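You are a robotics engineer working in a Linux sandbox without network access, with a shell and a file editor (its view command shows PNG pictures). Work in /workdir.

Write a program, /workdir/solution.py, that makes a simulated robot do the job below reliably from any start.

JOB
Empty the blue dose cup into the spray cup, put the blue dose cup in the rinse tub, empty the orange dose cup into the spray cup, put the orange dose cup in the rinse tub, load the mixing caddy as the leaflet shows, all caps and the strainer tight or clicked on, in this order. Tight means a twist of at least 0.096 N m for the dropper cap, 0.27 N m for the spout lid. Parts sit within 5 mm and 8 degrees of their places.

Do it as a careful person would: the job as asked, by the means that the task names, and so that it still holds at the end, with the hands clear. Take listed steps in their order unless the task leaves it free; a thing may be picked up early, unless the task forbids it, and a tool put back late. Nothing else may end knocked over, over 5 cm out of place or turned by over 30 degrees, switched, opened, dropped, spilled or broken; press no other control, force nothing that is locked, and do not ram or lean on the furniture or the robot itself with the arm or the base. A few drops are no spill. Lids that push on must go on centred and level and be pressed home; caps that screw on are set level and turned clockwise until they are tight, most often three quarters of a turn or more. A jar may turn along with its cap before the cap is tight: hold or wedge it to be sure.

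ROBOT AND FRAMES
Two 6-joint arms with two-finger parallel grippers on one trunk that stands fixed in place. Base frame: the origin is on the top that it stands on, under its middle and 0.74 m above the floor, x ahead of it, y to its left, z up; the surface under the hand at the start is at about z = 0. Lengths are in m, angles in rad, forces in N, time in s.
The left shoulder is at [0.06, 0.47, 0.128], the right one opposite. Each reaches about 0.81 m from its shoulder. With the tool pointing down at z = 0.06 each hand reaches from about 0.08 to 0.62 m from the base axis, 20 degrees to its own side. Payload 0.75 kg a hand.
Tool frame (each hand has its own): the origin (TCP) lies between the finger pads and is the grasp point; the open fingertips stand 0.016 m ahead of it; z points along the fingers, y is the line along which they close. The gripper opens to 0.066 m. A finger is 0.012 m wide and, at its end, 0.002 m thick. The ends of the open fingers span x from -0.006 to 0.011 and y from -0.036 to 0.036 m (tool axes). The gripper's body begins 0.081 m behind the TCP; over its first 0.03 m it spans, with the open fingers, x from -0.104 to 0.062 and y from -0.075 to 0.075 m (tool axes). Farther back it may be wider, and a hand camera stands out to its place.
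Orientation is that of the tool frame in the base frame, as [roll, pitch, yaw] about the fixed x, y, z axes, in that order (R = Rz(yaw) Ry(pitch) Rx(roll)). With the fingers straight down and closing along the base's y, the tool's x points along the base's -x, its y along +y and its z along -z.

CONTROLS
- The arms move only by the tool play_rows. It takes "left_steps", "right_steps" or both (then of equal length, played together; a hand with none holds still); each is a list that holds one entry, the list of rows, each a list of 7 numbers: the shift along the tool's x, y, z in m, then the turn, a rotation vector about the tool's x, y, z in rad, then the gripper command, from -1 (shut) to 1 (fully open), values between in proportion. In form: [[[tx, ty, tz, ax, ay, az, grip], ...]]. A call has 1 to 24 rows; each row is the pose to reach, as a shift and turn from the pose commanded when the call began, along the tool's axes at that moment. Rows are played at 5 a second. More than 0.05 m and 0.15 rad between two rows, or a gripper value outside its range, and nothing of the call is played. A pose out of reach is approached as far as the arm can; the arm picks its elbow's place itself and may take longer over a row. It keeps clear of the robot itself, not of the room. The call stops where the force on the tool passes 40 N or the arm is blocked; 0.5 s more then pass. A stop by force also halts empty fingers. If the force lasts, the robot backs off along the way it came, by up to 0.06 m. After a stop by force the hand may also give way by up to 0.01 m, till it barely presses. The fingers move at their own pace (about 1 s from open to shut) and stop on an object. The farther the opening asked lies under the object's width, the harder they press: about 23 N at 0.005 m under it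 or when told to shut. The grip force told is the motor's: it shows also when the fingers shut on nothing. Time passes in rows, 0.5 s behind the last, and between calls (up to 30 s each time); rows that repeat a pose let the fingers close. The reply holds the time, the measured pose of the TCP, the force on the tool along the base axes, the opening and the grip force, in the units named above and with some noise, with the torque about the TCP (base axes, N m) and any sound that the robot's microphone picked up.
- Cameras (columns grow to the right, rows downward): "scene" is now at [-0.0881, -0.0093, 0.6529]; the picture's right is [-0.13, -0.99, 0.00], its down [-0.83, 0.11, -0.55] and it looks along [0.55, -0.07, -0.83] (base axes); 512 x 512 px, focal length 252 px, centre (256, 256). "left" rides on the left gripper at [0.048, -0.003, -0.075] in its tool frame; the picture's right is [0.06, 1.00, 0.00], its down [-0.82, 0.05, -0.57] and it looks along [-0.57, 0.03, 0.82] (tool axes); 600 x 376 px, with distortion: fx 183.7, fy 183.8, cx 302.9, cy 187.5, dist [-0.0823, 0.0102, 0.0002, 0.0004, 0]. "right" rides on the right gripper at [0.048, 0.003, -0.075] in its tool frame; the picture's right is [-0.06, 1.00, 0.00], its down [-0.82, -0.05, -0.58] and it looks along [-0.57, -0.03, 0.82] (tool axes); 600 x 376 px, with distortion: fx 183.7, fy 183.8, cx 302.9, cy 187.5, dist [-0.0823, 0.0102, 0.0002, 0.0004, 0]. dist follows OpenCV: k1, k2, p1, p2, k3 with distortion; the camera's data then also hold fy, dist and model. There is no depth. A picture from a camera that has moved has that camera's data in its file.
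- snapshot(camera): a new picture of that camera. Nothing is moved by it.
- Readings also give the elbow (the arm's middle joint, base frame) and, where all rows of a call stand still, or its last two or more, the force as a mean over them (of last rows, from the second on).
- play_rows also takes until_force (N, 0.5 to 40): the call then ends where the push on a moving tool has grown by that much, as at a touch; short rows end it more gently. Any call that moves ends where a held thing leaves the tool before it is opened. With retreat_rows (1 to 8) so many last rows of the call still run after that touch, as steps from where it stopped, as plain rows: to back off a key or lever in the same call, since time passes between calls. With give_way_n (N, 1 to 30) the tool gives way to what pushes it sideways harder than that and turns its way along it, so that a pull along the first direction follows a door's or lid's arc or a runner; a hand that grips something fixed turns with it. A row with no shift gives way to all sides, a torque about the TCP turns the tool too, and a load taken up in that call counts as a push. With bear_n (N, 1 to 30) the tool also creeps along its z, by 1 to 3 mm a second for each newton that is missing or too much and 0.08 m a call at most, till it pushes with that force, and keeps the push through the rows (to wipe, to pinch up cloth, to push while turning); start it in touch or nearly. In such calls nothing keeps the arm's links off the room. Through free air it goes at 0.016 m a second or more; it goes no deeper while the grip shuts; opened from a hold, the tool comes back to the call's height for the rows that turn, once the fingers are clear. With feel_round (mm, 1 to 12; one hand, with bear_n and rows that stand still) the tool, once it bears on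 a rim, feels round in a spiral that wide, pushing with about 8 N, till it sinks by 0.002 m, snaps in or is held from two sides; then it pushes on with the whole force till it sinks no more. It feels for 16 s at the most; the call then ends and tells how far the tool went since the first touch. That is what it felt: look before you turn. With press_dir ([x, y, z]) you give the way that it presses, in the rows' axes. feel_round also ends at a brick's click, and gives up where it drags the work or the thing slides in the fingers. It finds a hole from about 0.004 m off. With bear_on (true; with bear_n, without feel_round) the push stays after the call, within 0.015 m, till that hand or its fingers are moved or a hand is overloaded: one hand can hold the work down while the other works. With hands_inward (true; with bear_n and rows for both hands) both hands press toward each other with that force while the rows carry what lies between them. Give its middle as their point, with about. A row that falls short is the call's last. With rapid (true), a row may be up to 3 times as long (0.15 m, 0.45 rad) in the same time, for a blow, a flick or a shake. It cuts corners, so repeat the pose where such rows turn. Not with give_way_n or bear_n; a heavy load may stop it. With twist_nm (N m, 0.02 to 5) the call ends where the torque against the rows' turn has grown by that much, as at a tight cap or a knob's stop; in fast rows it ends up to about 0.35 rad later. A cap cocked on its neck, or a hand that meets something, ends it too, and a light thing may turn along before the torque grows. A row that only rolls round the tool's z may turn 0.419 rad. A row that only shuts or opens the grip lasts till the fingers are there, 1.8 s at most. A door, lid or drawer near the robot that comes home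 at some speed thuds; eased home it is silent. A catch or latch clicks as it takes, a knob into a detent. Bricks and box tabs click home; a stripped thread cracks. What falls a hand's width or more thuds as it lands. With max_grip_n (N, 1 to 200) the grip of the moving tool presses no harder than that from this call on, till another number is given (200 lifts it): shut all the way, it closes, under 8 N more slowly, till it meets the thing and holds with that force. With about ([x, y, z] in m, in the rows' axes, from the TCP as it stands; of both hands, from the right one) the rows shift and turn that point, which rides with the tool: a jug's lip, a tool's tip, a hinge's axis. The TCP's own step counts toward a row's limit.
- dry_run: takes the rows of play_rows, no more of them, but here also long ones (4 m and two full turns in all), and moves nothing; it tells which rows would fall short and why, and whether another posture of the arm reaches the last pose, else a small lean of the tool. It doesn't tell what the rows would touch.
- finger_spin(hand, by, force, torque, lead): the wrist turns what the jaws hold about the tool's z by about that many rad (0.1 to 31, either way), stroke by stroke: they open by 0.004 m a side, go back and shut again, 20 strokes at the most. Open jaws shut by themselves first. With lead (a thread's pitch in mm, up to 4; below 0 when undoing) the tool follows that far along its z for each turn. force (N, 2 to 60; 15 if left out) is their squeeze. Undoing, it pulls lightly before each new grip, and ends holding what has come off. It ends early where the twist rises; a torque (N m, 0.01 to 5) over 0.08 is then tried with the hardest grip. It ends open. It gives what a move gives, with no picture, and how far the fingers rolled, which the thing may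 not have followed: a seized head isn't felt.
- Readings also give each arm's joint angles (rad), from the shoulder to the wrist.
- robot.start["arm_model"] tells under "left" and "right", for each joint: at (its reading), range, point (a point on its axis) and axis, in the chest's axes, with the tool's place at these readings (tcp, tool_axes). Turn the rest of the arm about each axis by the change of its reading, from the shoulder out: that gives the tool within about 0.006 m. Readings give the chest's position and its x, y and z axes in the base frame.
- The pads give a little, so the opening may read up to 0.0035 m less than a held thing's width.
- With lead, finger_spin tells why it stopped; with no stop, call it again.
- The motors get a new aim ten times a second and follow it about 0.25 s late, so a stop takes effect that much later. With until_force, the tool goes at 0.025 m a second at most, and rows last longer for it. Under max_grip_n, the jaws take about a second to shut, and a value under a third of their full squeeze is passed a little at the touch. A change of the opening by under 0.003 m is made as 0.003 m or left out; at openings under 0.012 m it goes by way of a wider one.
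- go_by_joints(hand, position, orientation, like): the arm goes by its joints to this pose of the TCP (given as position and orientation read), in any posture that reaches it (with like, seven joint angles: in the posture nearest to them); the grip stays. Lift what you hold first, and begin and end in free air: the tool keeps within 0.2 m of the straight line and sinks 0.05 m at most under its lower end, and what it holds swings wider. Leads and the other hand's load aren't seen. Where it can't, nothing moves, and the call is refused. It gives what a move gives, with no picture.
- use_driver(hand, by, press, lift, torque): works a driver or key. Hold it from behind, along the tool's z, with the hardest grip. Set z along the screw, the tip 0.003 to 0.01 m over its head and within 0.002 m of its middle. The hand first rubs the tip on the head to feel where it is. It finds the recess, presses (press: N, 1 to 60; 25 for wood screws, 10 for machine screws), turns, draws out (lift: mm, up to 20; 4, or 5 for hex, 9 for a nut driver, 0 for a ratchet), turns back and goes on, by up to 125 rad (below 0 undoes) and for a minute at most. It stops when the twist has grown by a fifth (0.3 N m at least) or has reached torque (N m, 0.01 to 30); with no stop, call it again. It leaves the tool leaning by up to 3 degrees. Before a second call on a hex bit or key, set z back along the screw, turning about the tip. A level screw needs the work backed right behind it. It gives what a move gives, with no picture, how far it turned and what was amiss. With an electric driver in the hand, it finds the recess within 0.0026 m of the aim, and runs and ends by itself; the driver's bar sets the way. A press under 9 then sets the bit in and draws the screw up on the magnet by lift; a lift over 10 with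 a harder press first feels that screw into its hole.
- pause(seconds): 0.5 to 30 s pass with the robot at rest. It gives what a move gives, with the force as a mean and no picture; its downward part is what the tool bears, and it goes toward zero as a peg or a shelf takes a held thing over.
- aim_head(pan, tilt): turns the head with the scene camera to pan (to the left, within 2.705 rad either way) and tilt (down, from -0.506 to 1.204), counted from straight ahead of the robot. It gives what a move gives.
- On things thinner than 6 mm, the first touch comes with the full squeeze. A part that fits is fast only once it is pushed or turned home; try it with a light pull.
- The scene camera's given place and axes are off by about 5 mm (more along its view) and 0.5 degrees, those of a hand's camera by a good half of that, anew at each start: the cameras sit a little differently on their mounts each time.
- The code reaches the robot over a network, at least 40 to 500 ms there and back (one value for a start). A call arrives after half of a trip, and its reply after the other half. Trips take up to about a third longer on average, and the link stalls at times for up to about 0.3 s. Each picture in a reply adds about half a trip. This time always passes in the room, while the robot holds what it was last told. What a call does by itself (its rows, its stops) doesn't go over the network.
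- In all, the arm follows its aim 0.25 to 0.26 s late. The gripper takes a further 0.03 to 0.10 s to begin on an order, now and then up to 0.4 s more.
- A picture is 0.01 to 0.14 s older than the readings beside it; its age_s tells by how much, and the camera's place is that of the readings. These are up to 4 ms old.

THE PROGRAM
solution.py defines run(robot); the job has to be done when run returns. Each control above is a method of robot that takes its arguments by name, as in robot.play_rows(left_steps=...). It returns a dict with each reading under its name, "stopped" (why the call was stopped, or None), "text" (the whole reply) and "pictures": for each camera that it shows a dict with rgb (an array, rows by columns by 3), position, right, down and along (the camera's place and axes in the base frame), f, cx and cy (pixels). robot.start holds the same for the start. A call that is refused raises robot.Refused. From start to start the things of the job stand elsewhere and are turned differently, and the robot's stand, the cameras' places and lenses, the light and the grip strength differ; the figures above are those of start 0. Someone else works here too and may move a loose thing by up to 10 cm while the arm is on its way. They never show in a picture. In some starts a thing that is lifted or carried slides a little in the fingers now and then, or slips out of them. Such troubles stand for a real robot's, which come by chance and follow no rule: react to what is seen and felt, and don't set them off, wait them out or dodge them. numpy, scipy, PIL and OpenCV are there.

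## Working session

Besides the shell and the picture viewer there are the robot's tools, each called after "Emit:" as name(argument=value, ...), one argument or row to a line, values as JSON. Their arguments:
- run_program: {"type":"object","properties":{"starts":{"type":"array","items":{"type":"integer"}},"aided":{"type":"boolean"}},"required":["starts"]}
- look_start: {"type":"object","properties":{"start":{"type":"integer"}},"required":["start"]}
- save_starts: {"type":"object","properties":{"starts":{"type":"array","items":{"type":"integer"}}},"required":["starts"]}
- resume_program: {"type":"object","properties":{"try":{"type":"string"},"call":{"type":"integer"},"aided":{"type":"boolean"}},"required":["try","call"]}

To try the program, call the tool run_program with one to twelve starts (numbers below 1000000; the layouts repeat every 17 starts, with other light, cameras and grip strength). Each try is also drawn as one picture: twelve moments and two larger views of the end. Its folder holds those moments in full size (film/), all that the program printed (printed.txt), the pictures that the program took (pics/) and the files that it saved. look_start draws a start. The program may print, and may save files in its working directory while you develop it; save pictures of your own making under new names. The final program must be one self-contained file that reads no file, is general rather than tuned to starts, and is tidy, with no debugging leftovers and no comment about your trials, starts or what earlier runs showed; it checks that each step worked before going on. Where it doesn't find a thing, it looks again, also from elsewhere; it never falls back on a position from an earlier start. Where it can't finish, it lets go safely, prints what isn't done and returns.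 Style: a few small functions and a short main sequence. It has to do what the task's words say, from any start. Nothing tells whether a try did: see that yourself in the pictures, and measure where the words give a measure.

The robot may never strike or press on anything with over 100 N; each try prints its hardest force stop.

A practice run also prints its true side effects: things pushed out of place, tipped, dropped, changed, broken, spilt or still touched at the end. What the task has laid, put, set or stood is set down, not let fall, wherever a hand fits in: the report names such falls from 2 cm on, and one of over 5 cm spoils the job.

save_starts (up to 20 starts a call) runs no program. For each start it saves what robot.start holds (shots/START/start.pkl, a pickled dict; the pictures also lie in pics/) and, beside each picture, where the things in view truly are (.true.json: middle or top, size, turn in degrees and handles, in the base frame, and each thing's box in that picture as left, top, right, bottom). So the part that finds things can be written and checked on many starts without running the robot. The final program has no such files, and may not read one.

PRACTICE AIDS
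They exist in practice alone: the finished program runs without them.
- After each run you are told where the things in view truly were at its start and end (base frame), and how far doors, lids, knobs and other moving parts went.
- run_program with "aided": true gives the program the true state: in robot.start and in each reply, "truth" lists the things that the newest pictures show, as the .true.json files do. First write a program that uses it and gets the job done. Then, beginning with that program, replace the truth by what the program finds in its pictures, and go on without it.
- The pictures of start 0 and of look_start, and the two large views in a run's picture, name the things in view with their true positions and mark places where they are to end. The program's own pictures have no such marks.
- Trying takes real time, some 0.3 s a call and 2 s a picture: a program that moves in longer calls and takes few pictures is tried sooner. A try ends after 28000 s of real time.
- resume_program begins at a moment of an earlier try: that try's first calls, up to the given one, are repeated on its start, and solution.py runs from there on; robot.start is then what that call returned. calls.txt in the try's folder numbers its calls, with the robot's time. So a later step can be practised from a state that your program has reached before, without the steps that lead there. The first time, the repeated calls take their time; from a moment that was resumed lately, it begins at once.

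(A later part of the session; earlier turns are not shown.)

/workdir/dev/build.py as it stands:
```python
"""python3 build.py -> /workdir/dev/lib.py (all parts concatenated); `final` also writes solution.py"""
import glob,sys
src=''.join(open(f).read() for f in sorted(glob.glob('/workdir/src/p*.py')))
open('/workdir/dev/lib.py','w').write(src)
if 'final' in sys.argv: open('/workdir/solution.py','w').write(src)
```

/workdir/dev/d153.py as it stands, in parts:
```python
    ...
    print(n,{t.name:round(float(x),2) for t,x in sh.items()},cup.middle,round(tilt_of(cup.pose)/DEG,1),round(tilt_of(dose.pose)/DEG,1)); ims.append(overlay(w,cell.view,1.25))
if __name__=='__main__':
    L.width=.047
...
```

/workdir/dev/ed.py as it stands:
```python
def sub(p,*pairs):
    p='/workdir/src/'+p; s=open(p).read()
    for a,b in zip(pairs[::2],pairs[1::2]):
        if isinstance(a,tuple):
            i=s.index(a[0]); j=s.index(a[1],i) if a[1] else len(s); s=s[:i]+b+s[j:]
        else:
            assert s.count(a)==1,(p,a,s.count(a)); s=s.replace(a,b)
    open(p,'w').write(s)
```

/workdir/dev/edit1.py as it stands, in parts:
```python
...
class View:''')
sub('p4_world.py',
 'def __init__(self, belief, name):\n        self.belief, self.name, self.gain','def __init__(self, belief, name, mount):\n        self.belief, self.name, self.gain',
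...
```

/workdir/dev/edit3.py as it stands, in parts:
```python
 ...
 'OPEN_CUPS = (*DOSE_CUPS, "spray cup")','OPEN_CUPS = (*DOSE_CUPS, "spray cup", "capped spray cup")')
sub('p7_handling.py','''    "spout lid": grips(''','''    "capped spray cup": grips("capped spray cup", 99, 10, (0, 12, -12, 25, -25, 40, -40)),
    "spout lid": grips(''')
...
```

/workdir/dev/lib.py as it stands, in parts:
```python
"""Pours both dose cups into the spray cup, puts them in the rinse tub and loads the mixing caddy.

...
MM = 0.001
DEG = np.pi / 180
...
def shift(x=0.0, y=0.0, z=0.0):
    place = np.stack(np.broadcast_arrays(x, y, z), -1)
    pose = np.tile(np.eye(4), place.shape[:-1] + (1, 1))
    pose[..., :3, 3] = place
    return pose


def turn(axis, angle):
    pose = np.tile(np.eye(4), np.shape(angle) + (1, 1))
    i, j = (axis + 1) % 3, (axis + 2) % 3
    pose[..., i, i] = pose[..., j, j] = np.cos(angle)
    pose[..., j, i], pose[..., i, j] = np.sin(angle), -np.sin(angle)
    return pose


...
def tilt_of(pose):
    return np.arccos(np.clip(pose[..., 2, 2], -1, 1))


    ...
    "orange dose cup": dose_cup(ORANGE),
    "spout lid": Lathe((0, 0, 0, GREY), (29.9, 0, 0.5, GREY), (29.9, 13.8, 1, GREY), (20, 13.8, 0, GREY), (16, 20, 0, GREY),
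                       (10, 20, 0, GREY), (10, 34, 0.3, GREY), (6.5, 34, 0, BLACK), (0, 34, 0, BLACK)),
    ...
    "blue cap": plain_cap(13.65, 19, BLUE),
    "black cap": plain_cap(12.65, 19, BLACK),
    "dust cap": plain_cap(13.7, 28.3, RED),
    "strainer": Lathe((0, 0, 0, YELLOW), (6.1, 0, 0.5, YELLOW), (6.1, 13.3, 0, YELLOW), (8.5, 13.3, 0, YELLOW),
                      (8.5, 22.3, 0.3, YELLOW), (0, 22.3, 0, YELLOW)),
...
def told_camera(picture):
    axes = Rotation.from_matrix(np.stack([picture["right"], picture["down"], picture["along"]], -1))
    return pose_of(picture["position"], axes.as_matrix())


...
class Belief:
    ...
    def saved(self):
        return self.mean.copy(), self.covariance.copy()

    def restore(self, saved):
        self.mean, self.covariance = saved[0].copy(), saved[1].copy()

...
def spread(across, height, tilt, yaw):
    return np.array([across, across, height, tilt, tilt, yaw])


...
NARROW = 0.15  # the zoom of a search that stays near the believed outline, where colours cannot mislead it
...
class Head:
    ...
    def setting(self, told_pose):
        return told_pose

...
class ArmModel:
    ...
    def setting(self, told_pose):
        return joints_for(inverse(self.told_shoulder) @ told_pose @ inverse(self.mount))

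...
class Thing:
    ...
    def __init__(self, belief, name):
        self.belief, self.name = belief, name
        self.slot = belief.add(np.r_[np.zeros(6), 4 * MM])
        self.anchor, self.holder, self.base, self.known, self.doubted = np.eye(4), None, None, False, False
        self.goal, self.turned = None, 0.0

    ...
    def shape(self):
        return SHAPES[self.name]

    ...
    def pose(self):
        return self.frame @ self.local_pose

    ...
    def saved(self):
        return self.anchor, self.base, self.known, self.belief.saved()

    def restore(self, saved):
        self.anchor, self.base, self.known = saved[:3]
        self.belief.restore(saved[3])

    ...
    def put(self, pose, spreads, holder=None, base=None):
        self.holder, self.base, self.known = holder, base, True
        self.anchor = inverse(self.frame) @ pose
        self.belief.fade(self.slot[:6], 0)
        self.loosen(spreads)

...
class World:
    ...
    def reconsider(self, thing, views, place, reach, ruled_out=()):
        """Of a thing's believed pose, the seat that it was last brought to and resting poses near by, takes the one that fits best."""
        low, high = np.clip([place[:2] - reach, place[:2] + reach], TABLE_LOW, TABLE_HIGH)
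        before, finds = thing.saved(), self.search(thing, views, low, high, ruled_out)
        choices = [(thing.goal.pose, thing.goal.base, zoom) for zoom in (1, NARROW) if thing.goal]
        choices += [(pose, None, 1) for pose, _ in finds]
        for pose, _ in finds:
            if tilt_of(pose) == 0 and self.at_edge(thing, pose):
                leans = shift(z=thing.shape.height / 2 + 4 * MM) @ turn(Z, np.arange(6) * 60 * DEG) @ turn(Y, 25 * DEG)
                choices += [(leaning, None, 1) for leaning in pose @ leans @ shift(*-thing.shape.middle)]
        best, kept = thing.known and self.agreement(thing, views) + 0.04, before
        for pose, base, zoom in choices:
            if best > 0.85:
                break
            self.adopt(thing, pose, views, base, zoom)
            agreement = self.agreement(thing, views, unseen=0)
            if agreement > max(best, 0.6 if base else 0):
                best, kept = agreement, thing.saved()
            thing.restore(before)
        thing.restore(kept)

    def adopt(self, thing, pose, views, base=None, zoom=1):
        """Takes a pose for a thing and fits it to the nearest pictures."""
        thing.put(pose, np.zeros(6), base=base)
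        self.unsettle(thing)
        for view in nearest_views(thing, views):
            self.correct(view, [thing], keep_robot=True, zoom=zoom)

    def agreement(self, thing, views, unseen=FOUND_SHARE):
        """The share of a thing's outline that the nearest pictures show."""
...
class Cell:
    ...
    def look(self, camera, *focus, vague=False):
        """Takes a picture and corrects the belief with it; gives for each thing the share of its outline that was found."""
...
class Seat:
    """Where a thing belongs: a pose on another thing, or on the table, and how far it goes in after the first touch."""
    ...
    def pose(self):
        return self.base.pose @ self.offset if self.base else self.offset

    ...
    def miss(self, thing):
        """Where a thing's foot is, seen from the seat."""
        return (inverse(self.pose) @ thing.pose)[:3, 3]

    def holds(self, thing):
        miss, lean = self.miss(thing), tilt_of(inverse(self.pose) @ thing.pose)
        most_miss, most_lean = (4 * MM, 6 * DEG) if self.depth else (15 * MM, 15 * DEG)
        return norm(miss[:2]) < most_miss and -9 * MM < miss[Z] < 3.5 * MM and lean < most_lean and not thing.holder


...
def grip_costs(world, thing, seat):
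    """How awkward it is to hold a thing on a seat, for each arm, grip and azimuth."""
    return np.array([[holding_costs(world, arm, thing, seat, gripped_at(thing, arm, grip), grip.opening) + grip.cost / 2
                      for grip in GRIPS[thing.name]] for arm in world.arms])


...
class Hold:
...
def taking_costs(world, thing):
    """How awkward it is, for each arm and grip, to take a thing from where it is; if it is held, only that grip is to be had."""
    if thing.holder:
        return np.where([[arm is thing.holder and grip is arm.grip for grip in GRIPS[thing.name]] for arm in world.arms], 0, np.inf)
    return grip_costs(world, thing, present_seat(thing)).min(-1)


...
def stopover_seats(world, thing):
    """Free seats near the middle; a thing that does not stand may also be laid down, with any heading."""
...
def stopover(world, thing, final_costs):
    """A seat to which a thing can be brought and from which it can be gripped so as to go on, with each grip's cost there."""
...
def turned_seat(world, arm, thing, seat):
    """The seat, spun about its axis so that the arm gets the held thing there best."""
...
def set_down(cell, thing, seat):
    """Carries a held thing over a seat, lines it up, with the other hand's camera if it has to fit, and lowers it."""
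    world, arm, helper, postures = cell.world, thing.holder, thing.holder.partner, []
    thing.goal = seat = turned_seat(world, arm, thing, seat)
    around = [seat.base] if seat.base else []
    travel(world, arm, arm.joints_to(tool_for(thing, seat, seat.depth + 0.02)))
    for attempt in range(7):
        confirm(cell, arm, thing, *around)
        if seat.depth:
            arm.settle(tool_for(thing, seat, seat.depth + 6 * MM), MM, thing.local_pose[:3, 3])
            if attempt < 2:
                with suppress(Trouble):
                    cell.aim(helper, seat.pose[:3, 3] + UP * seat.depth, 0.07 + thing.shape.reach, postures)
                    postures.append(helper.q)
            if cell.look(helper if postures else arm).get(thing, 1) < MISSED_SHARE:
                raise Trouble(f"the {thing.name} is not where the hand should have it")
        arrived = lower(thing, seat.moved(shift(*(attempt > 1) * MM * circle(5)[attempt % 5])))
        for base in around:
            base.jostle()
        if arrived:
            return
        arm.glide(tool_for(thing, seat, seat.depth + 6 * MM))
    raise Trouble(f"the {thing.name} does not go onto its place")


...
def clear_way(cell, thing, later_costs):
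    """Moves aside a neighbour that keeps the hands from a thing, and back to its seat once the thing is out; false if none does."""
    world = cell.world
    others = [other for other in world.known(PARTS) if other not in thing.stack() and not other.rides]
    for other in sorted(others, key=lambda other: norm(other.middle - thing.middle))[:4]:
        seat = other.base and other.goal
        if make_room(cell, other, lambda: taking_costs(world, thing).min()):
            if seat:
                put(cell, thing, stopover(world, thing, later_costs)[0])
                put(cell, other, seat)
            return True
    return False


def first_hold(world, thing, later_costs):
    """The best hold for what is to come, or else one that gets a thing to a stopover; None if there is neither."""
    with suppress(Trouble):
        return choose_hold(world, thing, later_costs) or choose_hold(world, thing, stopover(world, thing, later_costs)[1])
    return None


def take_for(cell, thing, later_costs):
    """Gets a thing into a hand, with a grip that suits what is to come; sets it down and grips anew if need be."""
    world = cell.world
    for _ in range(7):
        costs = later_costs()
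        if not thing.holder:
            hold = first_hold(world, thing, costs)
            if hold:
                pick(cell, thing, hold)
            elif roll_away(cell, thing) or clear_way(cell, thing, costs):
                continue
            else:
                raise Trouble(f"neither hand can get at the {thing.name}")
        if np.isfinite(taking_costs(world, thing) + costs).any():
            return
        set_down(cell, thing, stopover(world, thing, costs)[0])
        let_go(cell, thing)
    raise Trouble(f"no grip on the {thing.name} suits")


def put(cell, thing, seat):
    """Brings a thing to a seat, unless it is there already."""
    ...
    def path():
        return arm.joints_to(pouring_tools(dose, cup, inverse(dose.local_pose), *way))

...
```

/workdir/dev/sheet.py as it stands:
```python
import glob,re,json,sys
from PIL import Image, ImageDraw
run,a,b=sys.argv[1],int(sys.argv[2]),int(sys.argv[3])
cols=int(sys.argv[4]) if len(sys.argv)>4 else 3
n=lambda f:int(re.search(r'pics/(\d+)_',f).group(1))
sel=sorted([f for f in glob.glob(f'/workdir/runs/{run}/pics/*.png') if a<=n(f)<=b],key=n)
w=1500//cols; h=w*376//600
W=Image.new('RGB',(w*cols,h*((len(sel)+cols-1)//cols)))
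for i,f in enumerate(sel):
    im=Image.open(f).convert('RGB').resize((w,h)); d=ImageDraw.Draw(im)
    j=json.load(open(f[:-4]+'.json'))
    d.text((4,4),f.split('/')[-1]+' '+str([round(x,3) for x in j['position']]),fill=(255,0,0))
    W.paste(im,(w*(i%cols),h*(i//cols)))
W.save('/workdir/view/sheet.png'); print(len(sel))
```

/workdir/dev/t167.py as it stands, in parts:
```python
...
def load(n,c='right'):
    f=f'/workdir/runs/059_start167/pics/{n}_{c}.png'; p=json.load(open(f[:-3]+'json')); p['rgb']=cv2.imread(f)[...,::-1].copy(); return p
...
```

View /workdir/runs/063_start182/film.png

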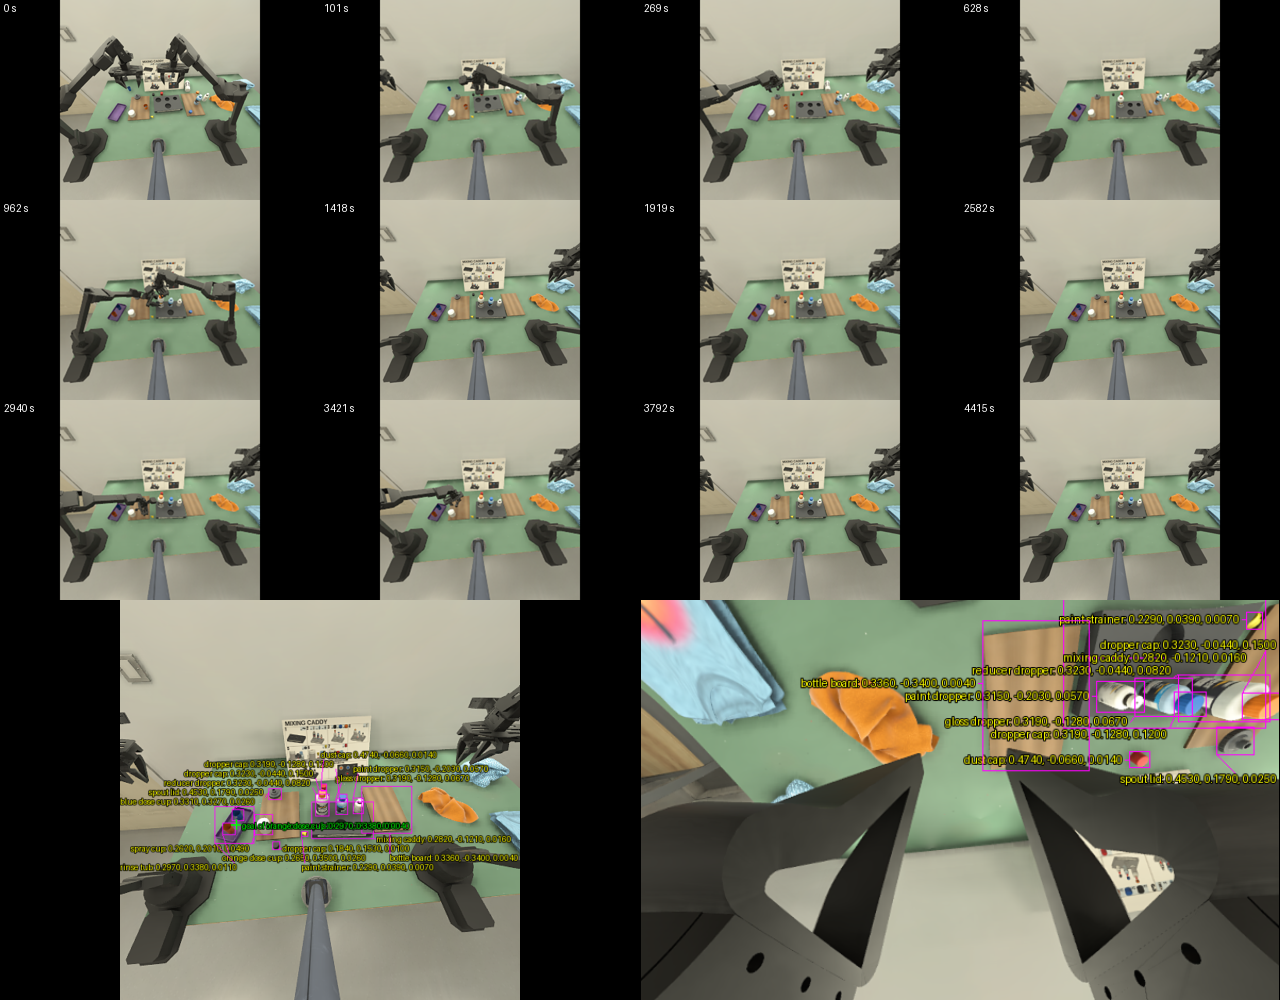

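```bash
cd /workdir/dev; export OMP_NUM_THREADS=1; cat > t182.py <<'E'
import pickle,time
from dv import *
from lib import *
def state(cap_at):
    cell,n=pickle.load(open('/workdir/runs/061_start167/ck_11.pkl','rb')); w=cell.world
    off=w['caddy'].pose[:3,3]-(.336,-.1,0); off[2]=0
    def at(n,x,y,z,yaw=0,T=np.eye(4)): w[n].put(shift(*(off+(x,y,z)))@turn(Z,yaw*DEG)@T,np.zeros(6))
    at('caddy',.282,-.121,0,-3); at('rinse tub',.297,.338,0,-19); at('spray cup',.262,.201,.008); at('spout lid',.453,.179,.008)
    at('strainer',.229,.039,.007,50,turn(Y,82*DEG)@shift(z=-.011)); at('dust cap',.474,-.066,0); at('black cap',*cap_at)
    return cell,w
if __name__=='__main__':
  for cap_at in (.472,.02,0),(.184,.153,0),(.33,.11,.008):
    cell,w=state(cap_at); cap,jar=w['black cap'],w['paint']; seat=Seat(jar,shift(z=jar.shape.height-.0105),.0105)
    t=time.time(); final=grip_costs(w,cap,seat).min(-1); print(cap_at,'final',final.min(1).round(1),'taking',taking_costs(w,cap).min(1).round(1))
    for s in stopover_seats(w,cap): print('   ',s.pose[:3,3].round(2),grip_costs(w,cap,s).min((1,2)).round(1))
    print('  chosen',stopover(w,cap,final)[0].pose[:3,3].round(2),round(time.time()-t,1))
E
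python3 t182.py
```

```text
(0.472, 0.02, 0) final [2.2 0.1] taking [0.9 1.3]
    [0.27 0.1  0.01] [0.2 0.8]
    [0.19 0.08 0.  ] [0.2 0.5]
    [0.35 0.1  0.01] [0.2 1.3]
    [0.15 0.02 0.  ] [0.2 0.2]
    [ 0.15 -0.04  0.  ] [0.2 0.2]
    [0.19 0.14 0.  ] [0.3 1. ]
  chosen [0.15 0.02 0.  ] 7.1
(0.184, 0.153, 0) final [2.2 0.1] taking [0.3 1.3]
    [0.27 0.1  0.01] [0.2 0.8]
    [0.33 0.12 0.01] [0.2 1.3]
    [0.19 0.1  0.  ] [0.2 0.6]
    [0.19 0.16 0.  ] [0.3 1.3]
    [0.35 0.18 0.01] [0.2 2.1]
    [0.39 0.1  0.01] [0.2 1.4]
  chosen [0.19 0.1  0.  ] 5.8
(0.33, 0.11, 0.008) final [2.2 0.1] taking [0.2 1.3]
    [0.27 0.1  0.01] [0.2 0.8]
    [0.33 0.12 0.01] [0.2 1.3]
    [0.19 0.1  0.  ] [0.2 0.6]
    [0.19 0.16 0.  ] [0.3 1.3]
    [0.35 0.18 0.01] [0.2 2.1]
    [0.39 0.1  0.01] [0.2 1.4]
  chosen [0.19 0.1  0.  ] 5.8
```

```bash
cd /workdir/dev; export OMP_NUM_THREADS=1; (time timeout 420 python3 pr.py 063_start182 /workdir/shots/182/start.pkl) 2>&1 | tail -5; grep -E "STEP|TROUBLE|FOUND|reconsidered|caddy:[0-9]*\([1-9][0-9]" ../view/pr_063_start182/out.txt | cut -c1-200; grep -v -E "QGAP|settle|fingers" ../view/pr_063_start182/out.txt | cut -c1-170 | tail -30
```

```text
diverged /workdir/runs/063_start182/pics/631_scene.png vs left

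real	2m51.410s
user	2m47.894s
sys	0m1.132s
[  64]       reconsidered reducer [ 0.631 -0.368  0.021] 87 -> [ 0.493 -0.338  0.027] 90
[ 105] FOUND caddy:[ 0.354 -0.106  0.016],0 cup_boa:[0.342 0.152 0.004],0 bot_boa:[ 0.34  -0.34   0.004],0 rin_tub:[0.303 0.341 0.011],0 leafl:[ 0.655 -0.099  0.133],0 reduc:[ 0.565 -0.354  0.026],90 
[ 105] STEP 0 empty the blue dose cup real 52
[ 122]   reconsidered caddy [ 0.354 -0.106  0.   ] 0 -> [ 0.287 -0.122  0.   ] 0
[ 151] STEP 1 put the blue dose cup in the rinse tub real 67
[ 161] STEP 2 empty the orange dose cup real 68
[ 184] STEP 3 put the orange dose cup in the rinse tub real 75
[ 194] STEP 4 put the reducer in the caddy real 78
[ 220] STEP 5 put the gloss in the caddy real 86
[ 245] STEP 6 put the paint in the caddy real 93
[ 270] STEP 7 screw the orange cap on the reducer real 97
[ 380] STEP 8 keep the reducer in the caddy real 112
[ 386] STEP 9 screw the blue cap on the gloss real 113
[ 493] STEP 10 keep the gloss in the caddy real 132
[ 498] STEP 11 screw the black cap on the paint real 134
[ 510]     TROUBLE the paint is not where it was
[ 498] HOLDS capped gloss True [-0.8  1.1  0.2] lean 0.8 
[ 498] HOLDS capped gloss True [-0.8  1.1  0.2] lean 0.8 
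[ 498] CHECKPOINT 11 call 498
[ 498] STEP 11 screw the black cap on the paint real 134
[ 498] make_room  paint function
[ 498]   plan_twist (-inf,None,None)
[ 498]   plan_twist (3.217,hold(right,grip(w36,l-70),1),hold(left,grip(w25,l10),11))
[ 498]   plan_twist (3.013,hold(left,grip(w36,l-70),1),hold(right,grip(w25,l10),11))
[ 498]   plan_twist (2.587,hold(left,grip(w36,l-70),1),hold(right,grip(w25,l-10),11))
[ 498]   plan_twist (3.041,hold(right,grip(w36,l-70),1),hold(left,grip(w25,l-10),11))
[ 498]   plan_twist (3.291,hold(right,grip(w36,l-70),1),hold(left,grip(w25,l10),11))
[ 498]   plan_twist (2.406,hold(right,grip(w36,l-70),1),hold(left,grip(w25,l-10),11))
[ 498]   HOLDMATCH 0.0031
[ 498]   pick  paint hold(right,grip(w19,l-30),1)
[ 498]     approach  paint hold(right,grip(w19,l-30),1)
[ 499]       PIC 609_right.png
[ 500]       look right dtool [-1.3 -0.4 -2.2] paint:97
[ 501]       PIC 611_right.png
[ 502]       look right dtool [-0.4 -0.6  0.1] paint:95
[ 505]     PIC 617_right.png
[ 506]     look right dtool [0.9 0.1 1.7] paint:80
[ 507]   set_down  paint seat(None,[0.35  0.1   0.008])
[ 509]     PIC 627_right.png
[ 510]     look right dtool [ 258.8 -181.4 -221.6] paint:7 ora_dos:49
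[ 510]     TROUBLE the paint is not where it was
[ 510] recover  keep_load=1
[ 511]   PIC 629_right.png
[ 512]   look right dtool [ 51.6 -10.3  57.6] paint:12
[ 512] find  black cap
[ 512]   inspect  black cap
```

```bash
cd /workdir; export OMP_NUM_THREADS=1; python3 dev/sheet.py 063_start182 640 800 6
```

```text
53
```

View /workdir/view/sheet.png

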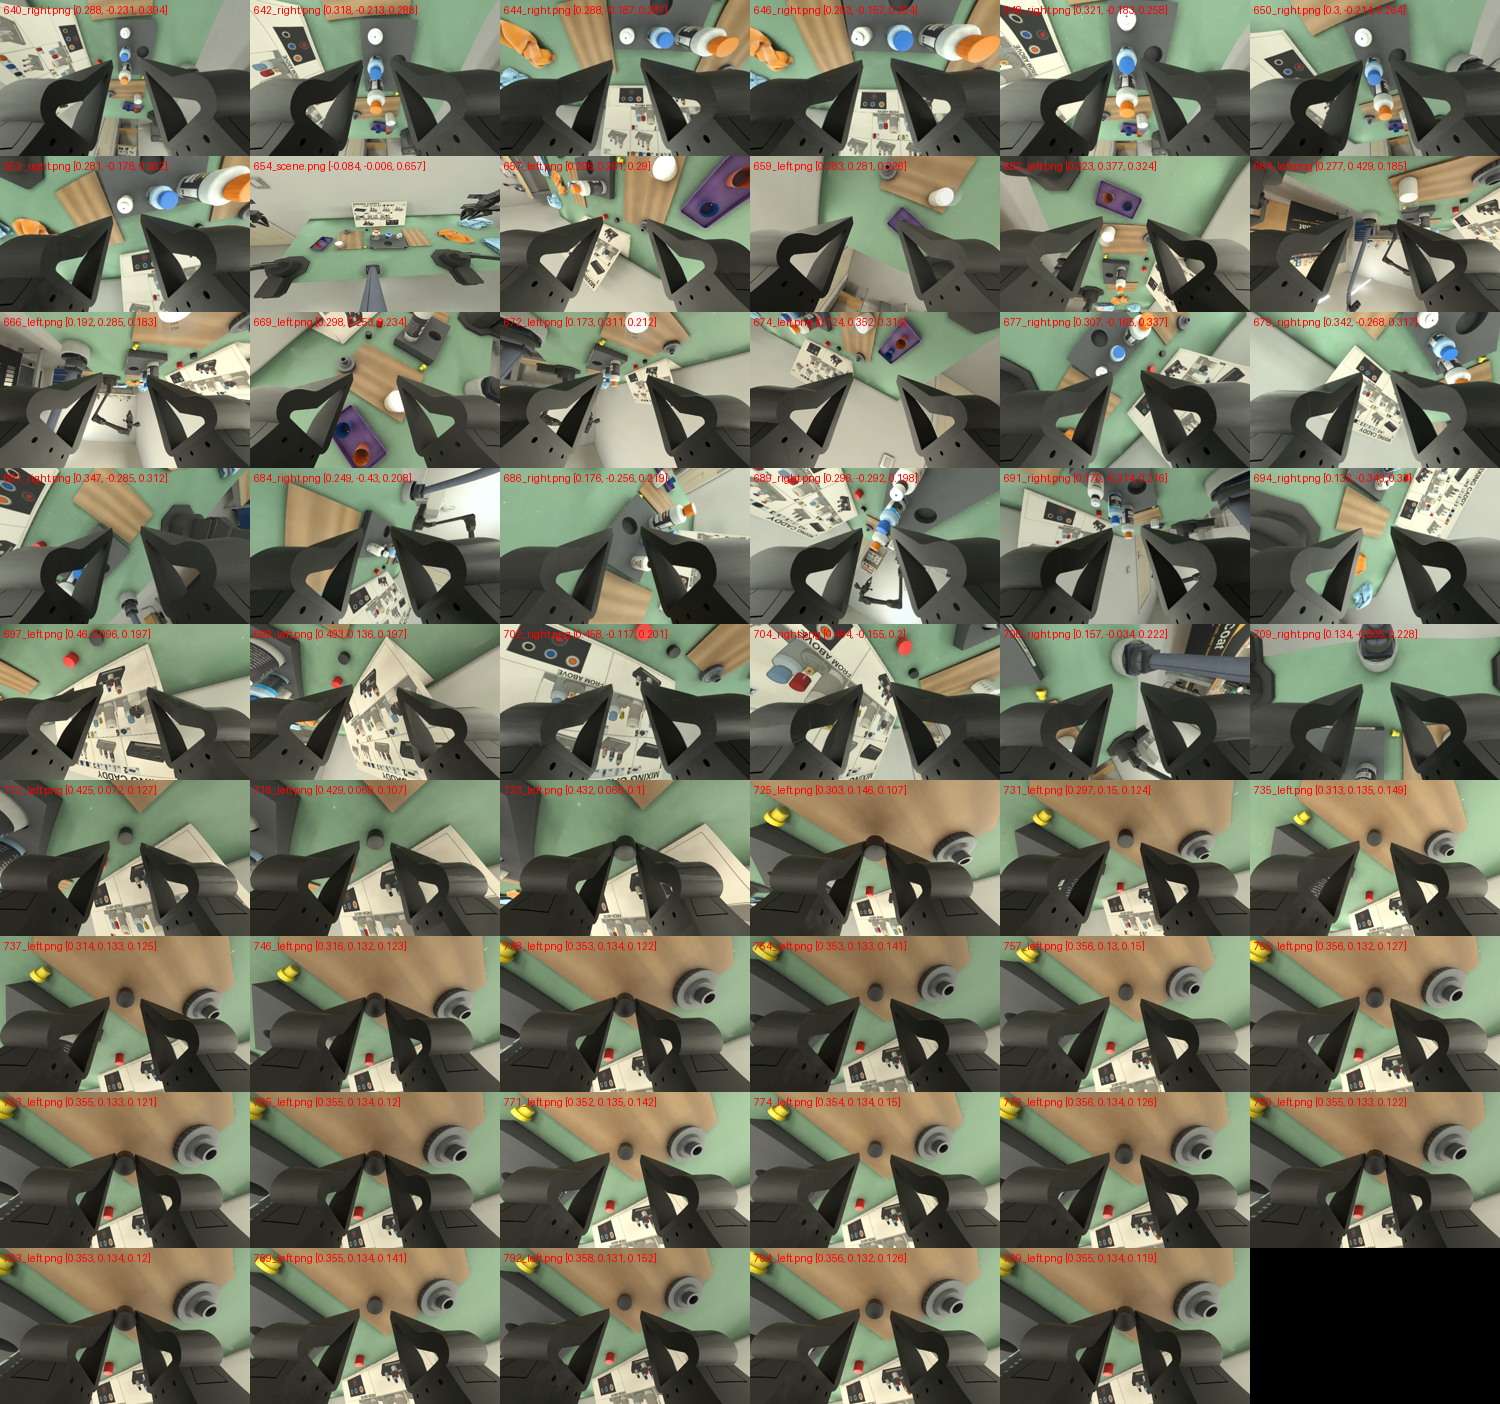

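```bash
cd /workdir; export OMP_NUM_THREADS=1; python3 dev/sheet.py 063_start182 609 638 3; python3 - <<'E'
import glob,os
d='/workdir/runs/063_start182'
files=sorted((os.path.basename(f) for f in glob.glob(d+'/pics/*.png') if not os.path.basename(f).startswith('000_')),key=lambda f:int(f.split('_')[0]))
L=[l.split() for l in open(d+'/calls.txt') if l.strip() and l.split()[0].isdigit()]
i=0; cur=[]
for l in L:
    if l[3]=='snapshot':
        if 600<=int(files[i].split('_')[0])<=656: print(l[0],l[1],files[i],' '.join(cur))
        i+=1; cur=[]
    else: cur.append(l[3][:2])
E
```

```text
9
548 1333.8 604_right.png pl pl pl
550 1339.2 606_right.png pl
553 1372.9 609_right.png pl pl
555 1375.5 611_right.png pl
561 1384.7 617_right.png pl pl pl pl pl
570 1406.2 627_right.png pl pl go pl pl pl pl pl
572 1411.7 629_right.png pl
574 1418.3 631_scene.png pl
576 1421.3 633_right.png pl
578 1426.5 635_right.png pl
581 1435.3 638_right.png pl pl
583 1438.9 640_right.png pl
585 1444.1 642_right.png pl
587 1449.8 644_right.png pl
589 1456.2 646_right.png pl
591 1461.9 648_right.png pl
593 1468.7 650_right.png pl
595 1474.4 652_right.png pl
597 1480.6 654_scene.png pl
```

View /workdir/view/sheet.png

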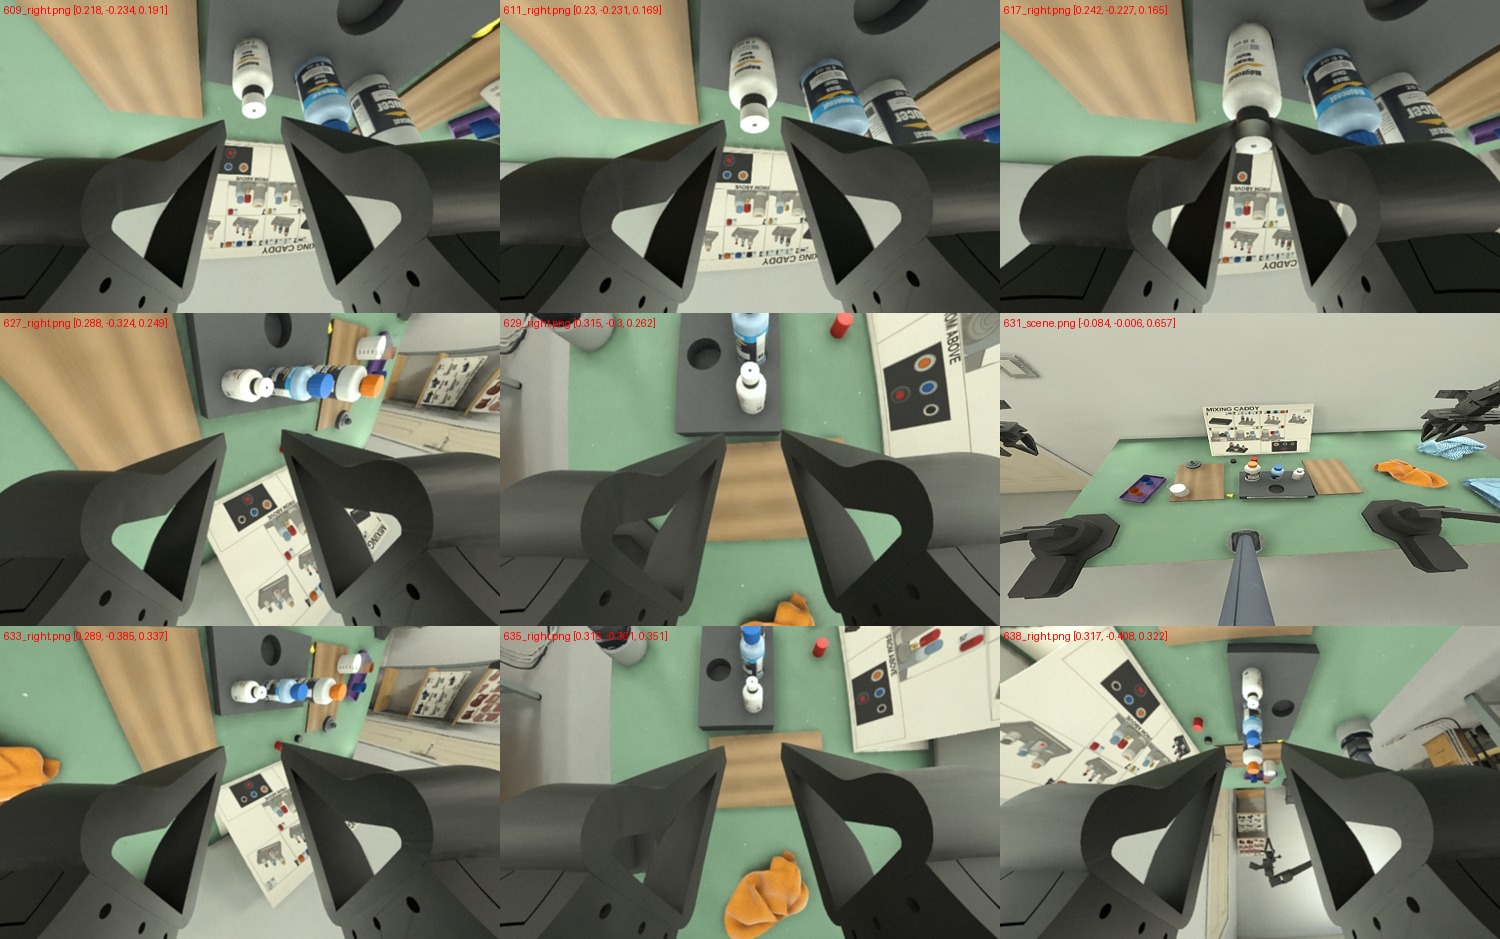

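```bash
cd /workdir/dev; export OMP_NUM_THREADS=1; grep -n "\.goal" ../src/*.py *.py | grep -v "^lib.py" | grep -v "^t1" | cut -c1-150; python3 - <<'E'
from ed import sub
sub('p4_world.py',
'''        self.goal, self.turned = None, 0.0''','''        self.goals, self.turned = [], 0.0''',
'''the seat that it was last brought to and resting poses near by, takes''','''the last seats that it was brought to and resting poses near by, takes''',
'''        choices = [(thing.goal.pose, thing.goal.base, zoom) for zoom in (1, NARROW) if thing.goal]
''','''        choices = [(seat.pose, seat.base, zoom) for seat in thing.goals for zoom in (1, NARROW)]
''')
sub('p7_handling.py',
'''    thing.goal = seat = turned_seat(world, arm, thing, seat)
''','''    seat = turned_seat(world, arm, thing, seat)
    thing.goals = [seat, *(earlier for earlier in thing.goals if earlier.base not in (None, seat.base))]
''',
'''        seat = other.base and other.goal
''','''        seat = next((goal for goal in other.goals if other.base and goal.base is other.base), None)
''',
'''        if not thing.holder:
            hold = first_hold(world, thing, costs)
''','''        if not thing.holder:
            if not np.isfinite(costs).any():
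                break
            hold = first_hold(world, thing, costs)
''')
E
python3 build.py; python3 lint.py; awk 'length>140' lib.py; cat > t182b.py <<'E'
import pickle,json,cv2,time
from dv import *
import lib
from lib import *
def load(n,c='right'):
    f=f'/workdir/runs/063_start182/pics/{n}_{c}.png'; p=json.load(open(f[:-3]+'json')); p['rgb']=cv2.imread(f)[...,::-1].copy(); return p
class R:
    def snapshot(s,camera): return {'pictures':{camera:load(s.n,camera)}}
for keep in (False,True):
    cell,n=pickle.load(open('/workdir/view/pr_063_start182/ck_11.pkl','rb')); w=cell.world
    for t in w.things.values(): t.goals=[t.goal] if t.goal else []
    cell.robot=r=R(); arm=cell.arms[1]; jar=w['paint']; seat=jar.goals[0]
    jar.goals=[Seat(None,shift(.35,.1,.008))]+jar.goals*keep
    jar.put(shift(z=.024)@jar.pose,spread(4*MM,2*MM,3*DEG,0)); jar.doubted=True
    st=lambda:((seat.miss(jar)*1000).round(1),round(tilt_of(jar.pose)/DEG,1),jar.base and jar.base.name,bool(seat.holds(jar)))
    views=[]
    for r.n in 627,629:
        arm.q=arm.setting(told_camera(load(r.n))); arm.width=.033; s=cell.look(arm); views.append(cell.view)
    t=time.time(); w.reconsider(jar,views,jar.middle,.025); print('earlier seat kept' if keep else 'as before',round(w.agreement(jar,views),2),st(),round(time.time()-t,1))
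    if keep:
        # the other way round: a bottle that is not in its hole must not be believed there
        for name in ('spray cup','black cap'):
            t=w[name]; s=Seat(w['caddy'],shift(-.038,0,.008),.024) if name=='spray cup' else Seat(jar,shift(z=.0865),.0105)
            for z in 1,NARROW:
                b=t.saved(); w.adopt(t,s.pose,views,s.base,z); print('  false seat',name,z,round(w.agreement(t,views,unseen=0),2)); t.restore(b)
E
python3 t182b.py
```

```text
../src/p4_world.py:132:        self.goal, self.turned = None, 0.0
../src/p4_world.py:427:        choices = [(thing.goal.pose, thing.goal.base, zoom) for zoom in (1, NARROW) if thing.goal]
../src/p7_handling.py:281:    thing.goal = seat = turned_seat(world, arm, thing, seat)
../src/p7_handling.py:371:        seat = other.base and other.goal
unused arg facing eye
long correct 28
1031 136 """Of a thing's believed pose, the last seats that it was brought to and resting poses near by, takes the one that fits best."""
as before 0.42 (array([-1.3, -1.4, 23.5]), np.float64(2.5), None, False) 1.4
earlier seat kept 0.92 (array([0.1, 0.3, 1.3]), np.float64(0.7), 'caddy', True) 0.7
  false seat spray cup 1 0.05
  false seat spray cup 0.15 0.05
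  false seat black cap 1 0.22
  false seat black cap 0.15 0.22
```

```bash
cd /workdir/dev; export OMP_NUM_THREADS=1; python3 build.py final; cd ..; cp solution.py bak/solution_064.py; rm -rf bak/src_064; cp -r src bak/src_064; md5sum solution.py; python3 -c "import solution"; diff bak/solution_063.py solution.py
```

```text
1dfa1176fa2ac81ab3d12a8c5594ee13  solution.py
739c739
<         self.goal, self.turned = None, 0.0
---
>         self.goals, self.turned = [], 0.0
1031c1031
<         """Of a thing's believed pose, the seat that it was last brought to and resting poses near by, takes the one that fits best."""
---
>         """Of a thing's believed pose, the last seats that it was brought to and resting poses near by, takes the one that fits best."""
1034c1034
<         choices = [(thing.goal.pose, thing.goal.base, zoom) for zoom in (1, NARROW) if thing.goal]
---
>         choices = [(seat.pose, seat.base, zoom) for seat in thing.goals for zoom in (1, NARROW)]
1829c1829,1830
<     thing.goal = seat = turned_seat(world, arm, thing, seat)
---
>     seat = turned_seat(world, arm, thing, seat)
>     thing.goals = [seat, *(earlier for earlier in thing.goals if earlier.base not in (None, seat.base))]
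1919c1920
<         seat = other.base and other.goal
---
>         seat = next((goal for goal in other.goals if other.base and goal.base is other.base), None)
1940a1942,1943
>             if not np.isfinite(costs).any():
>                 break
```

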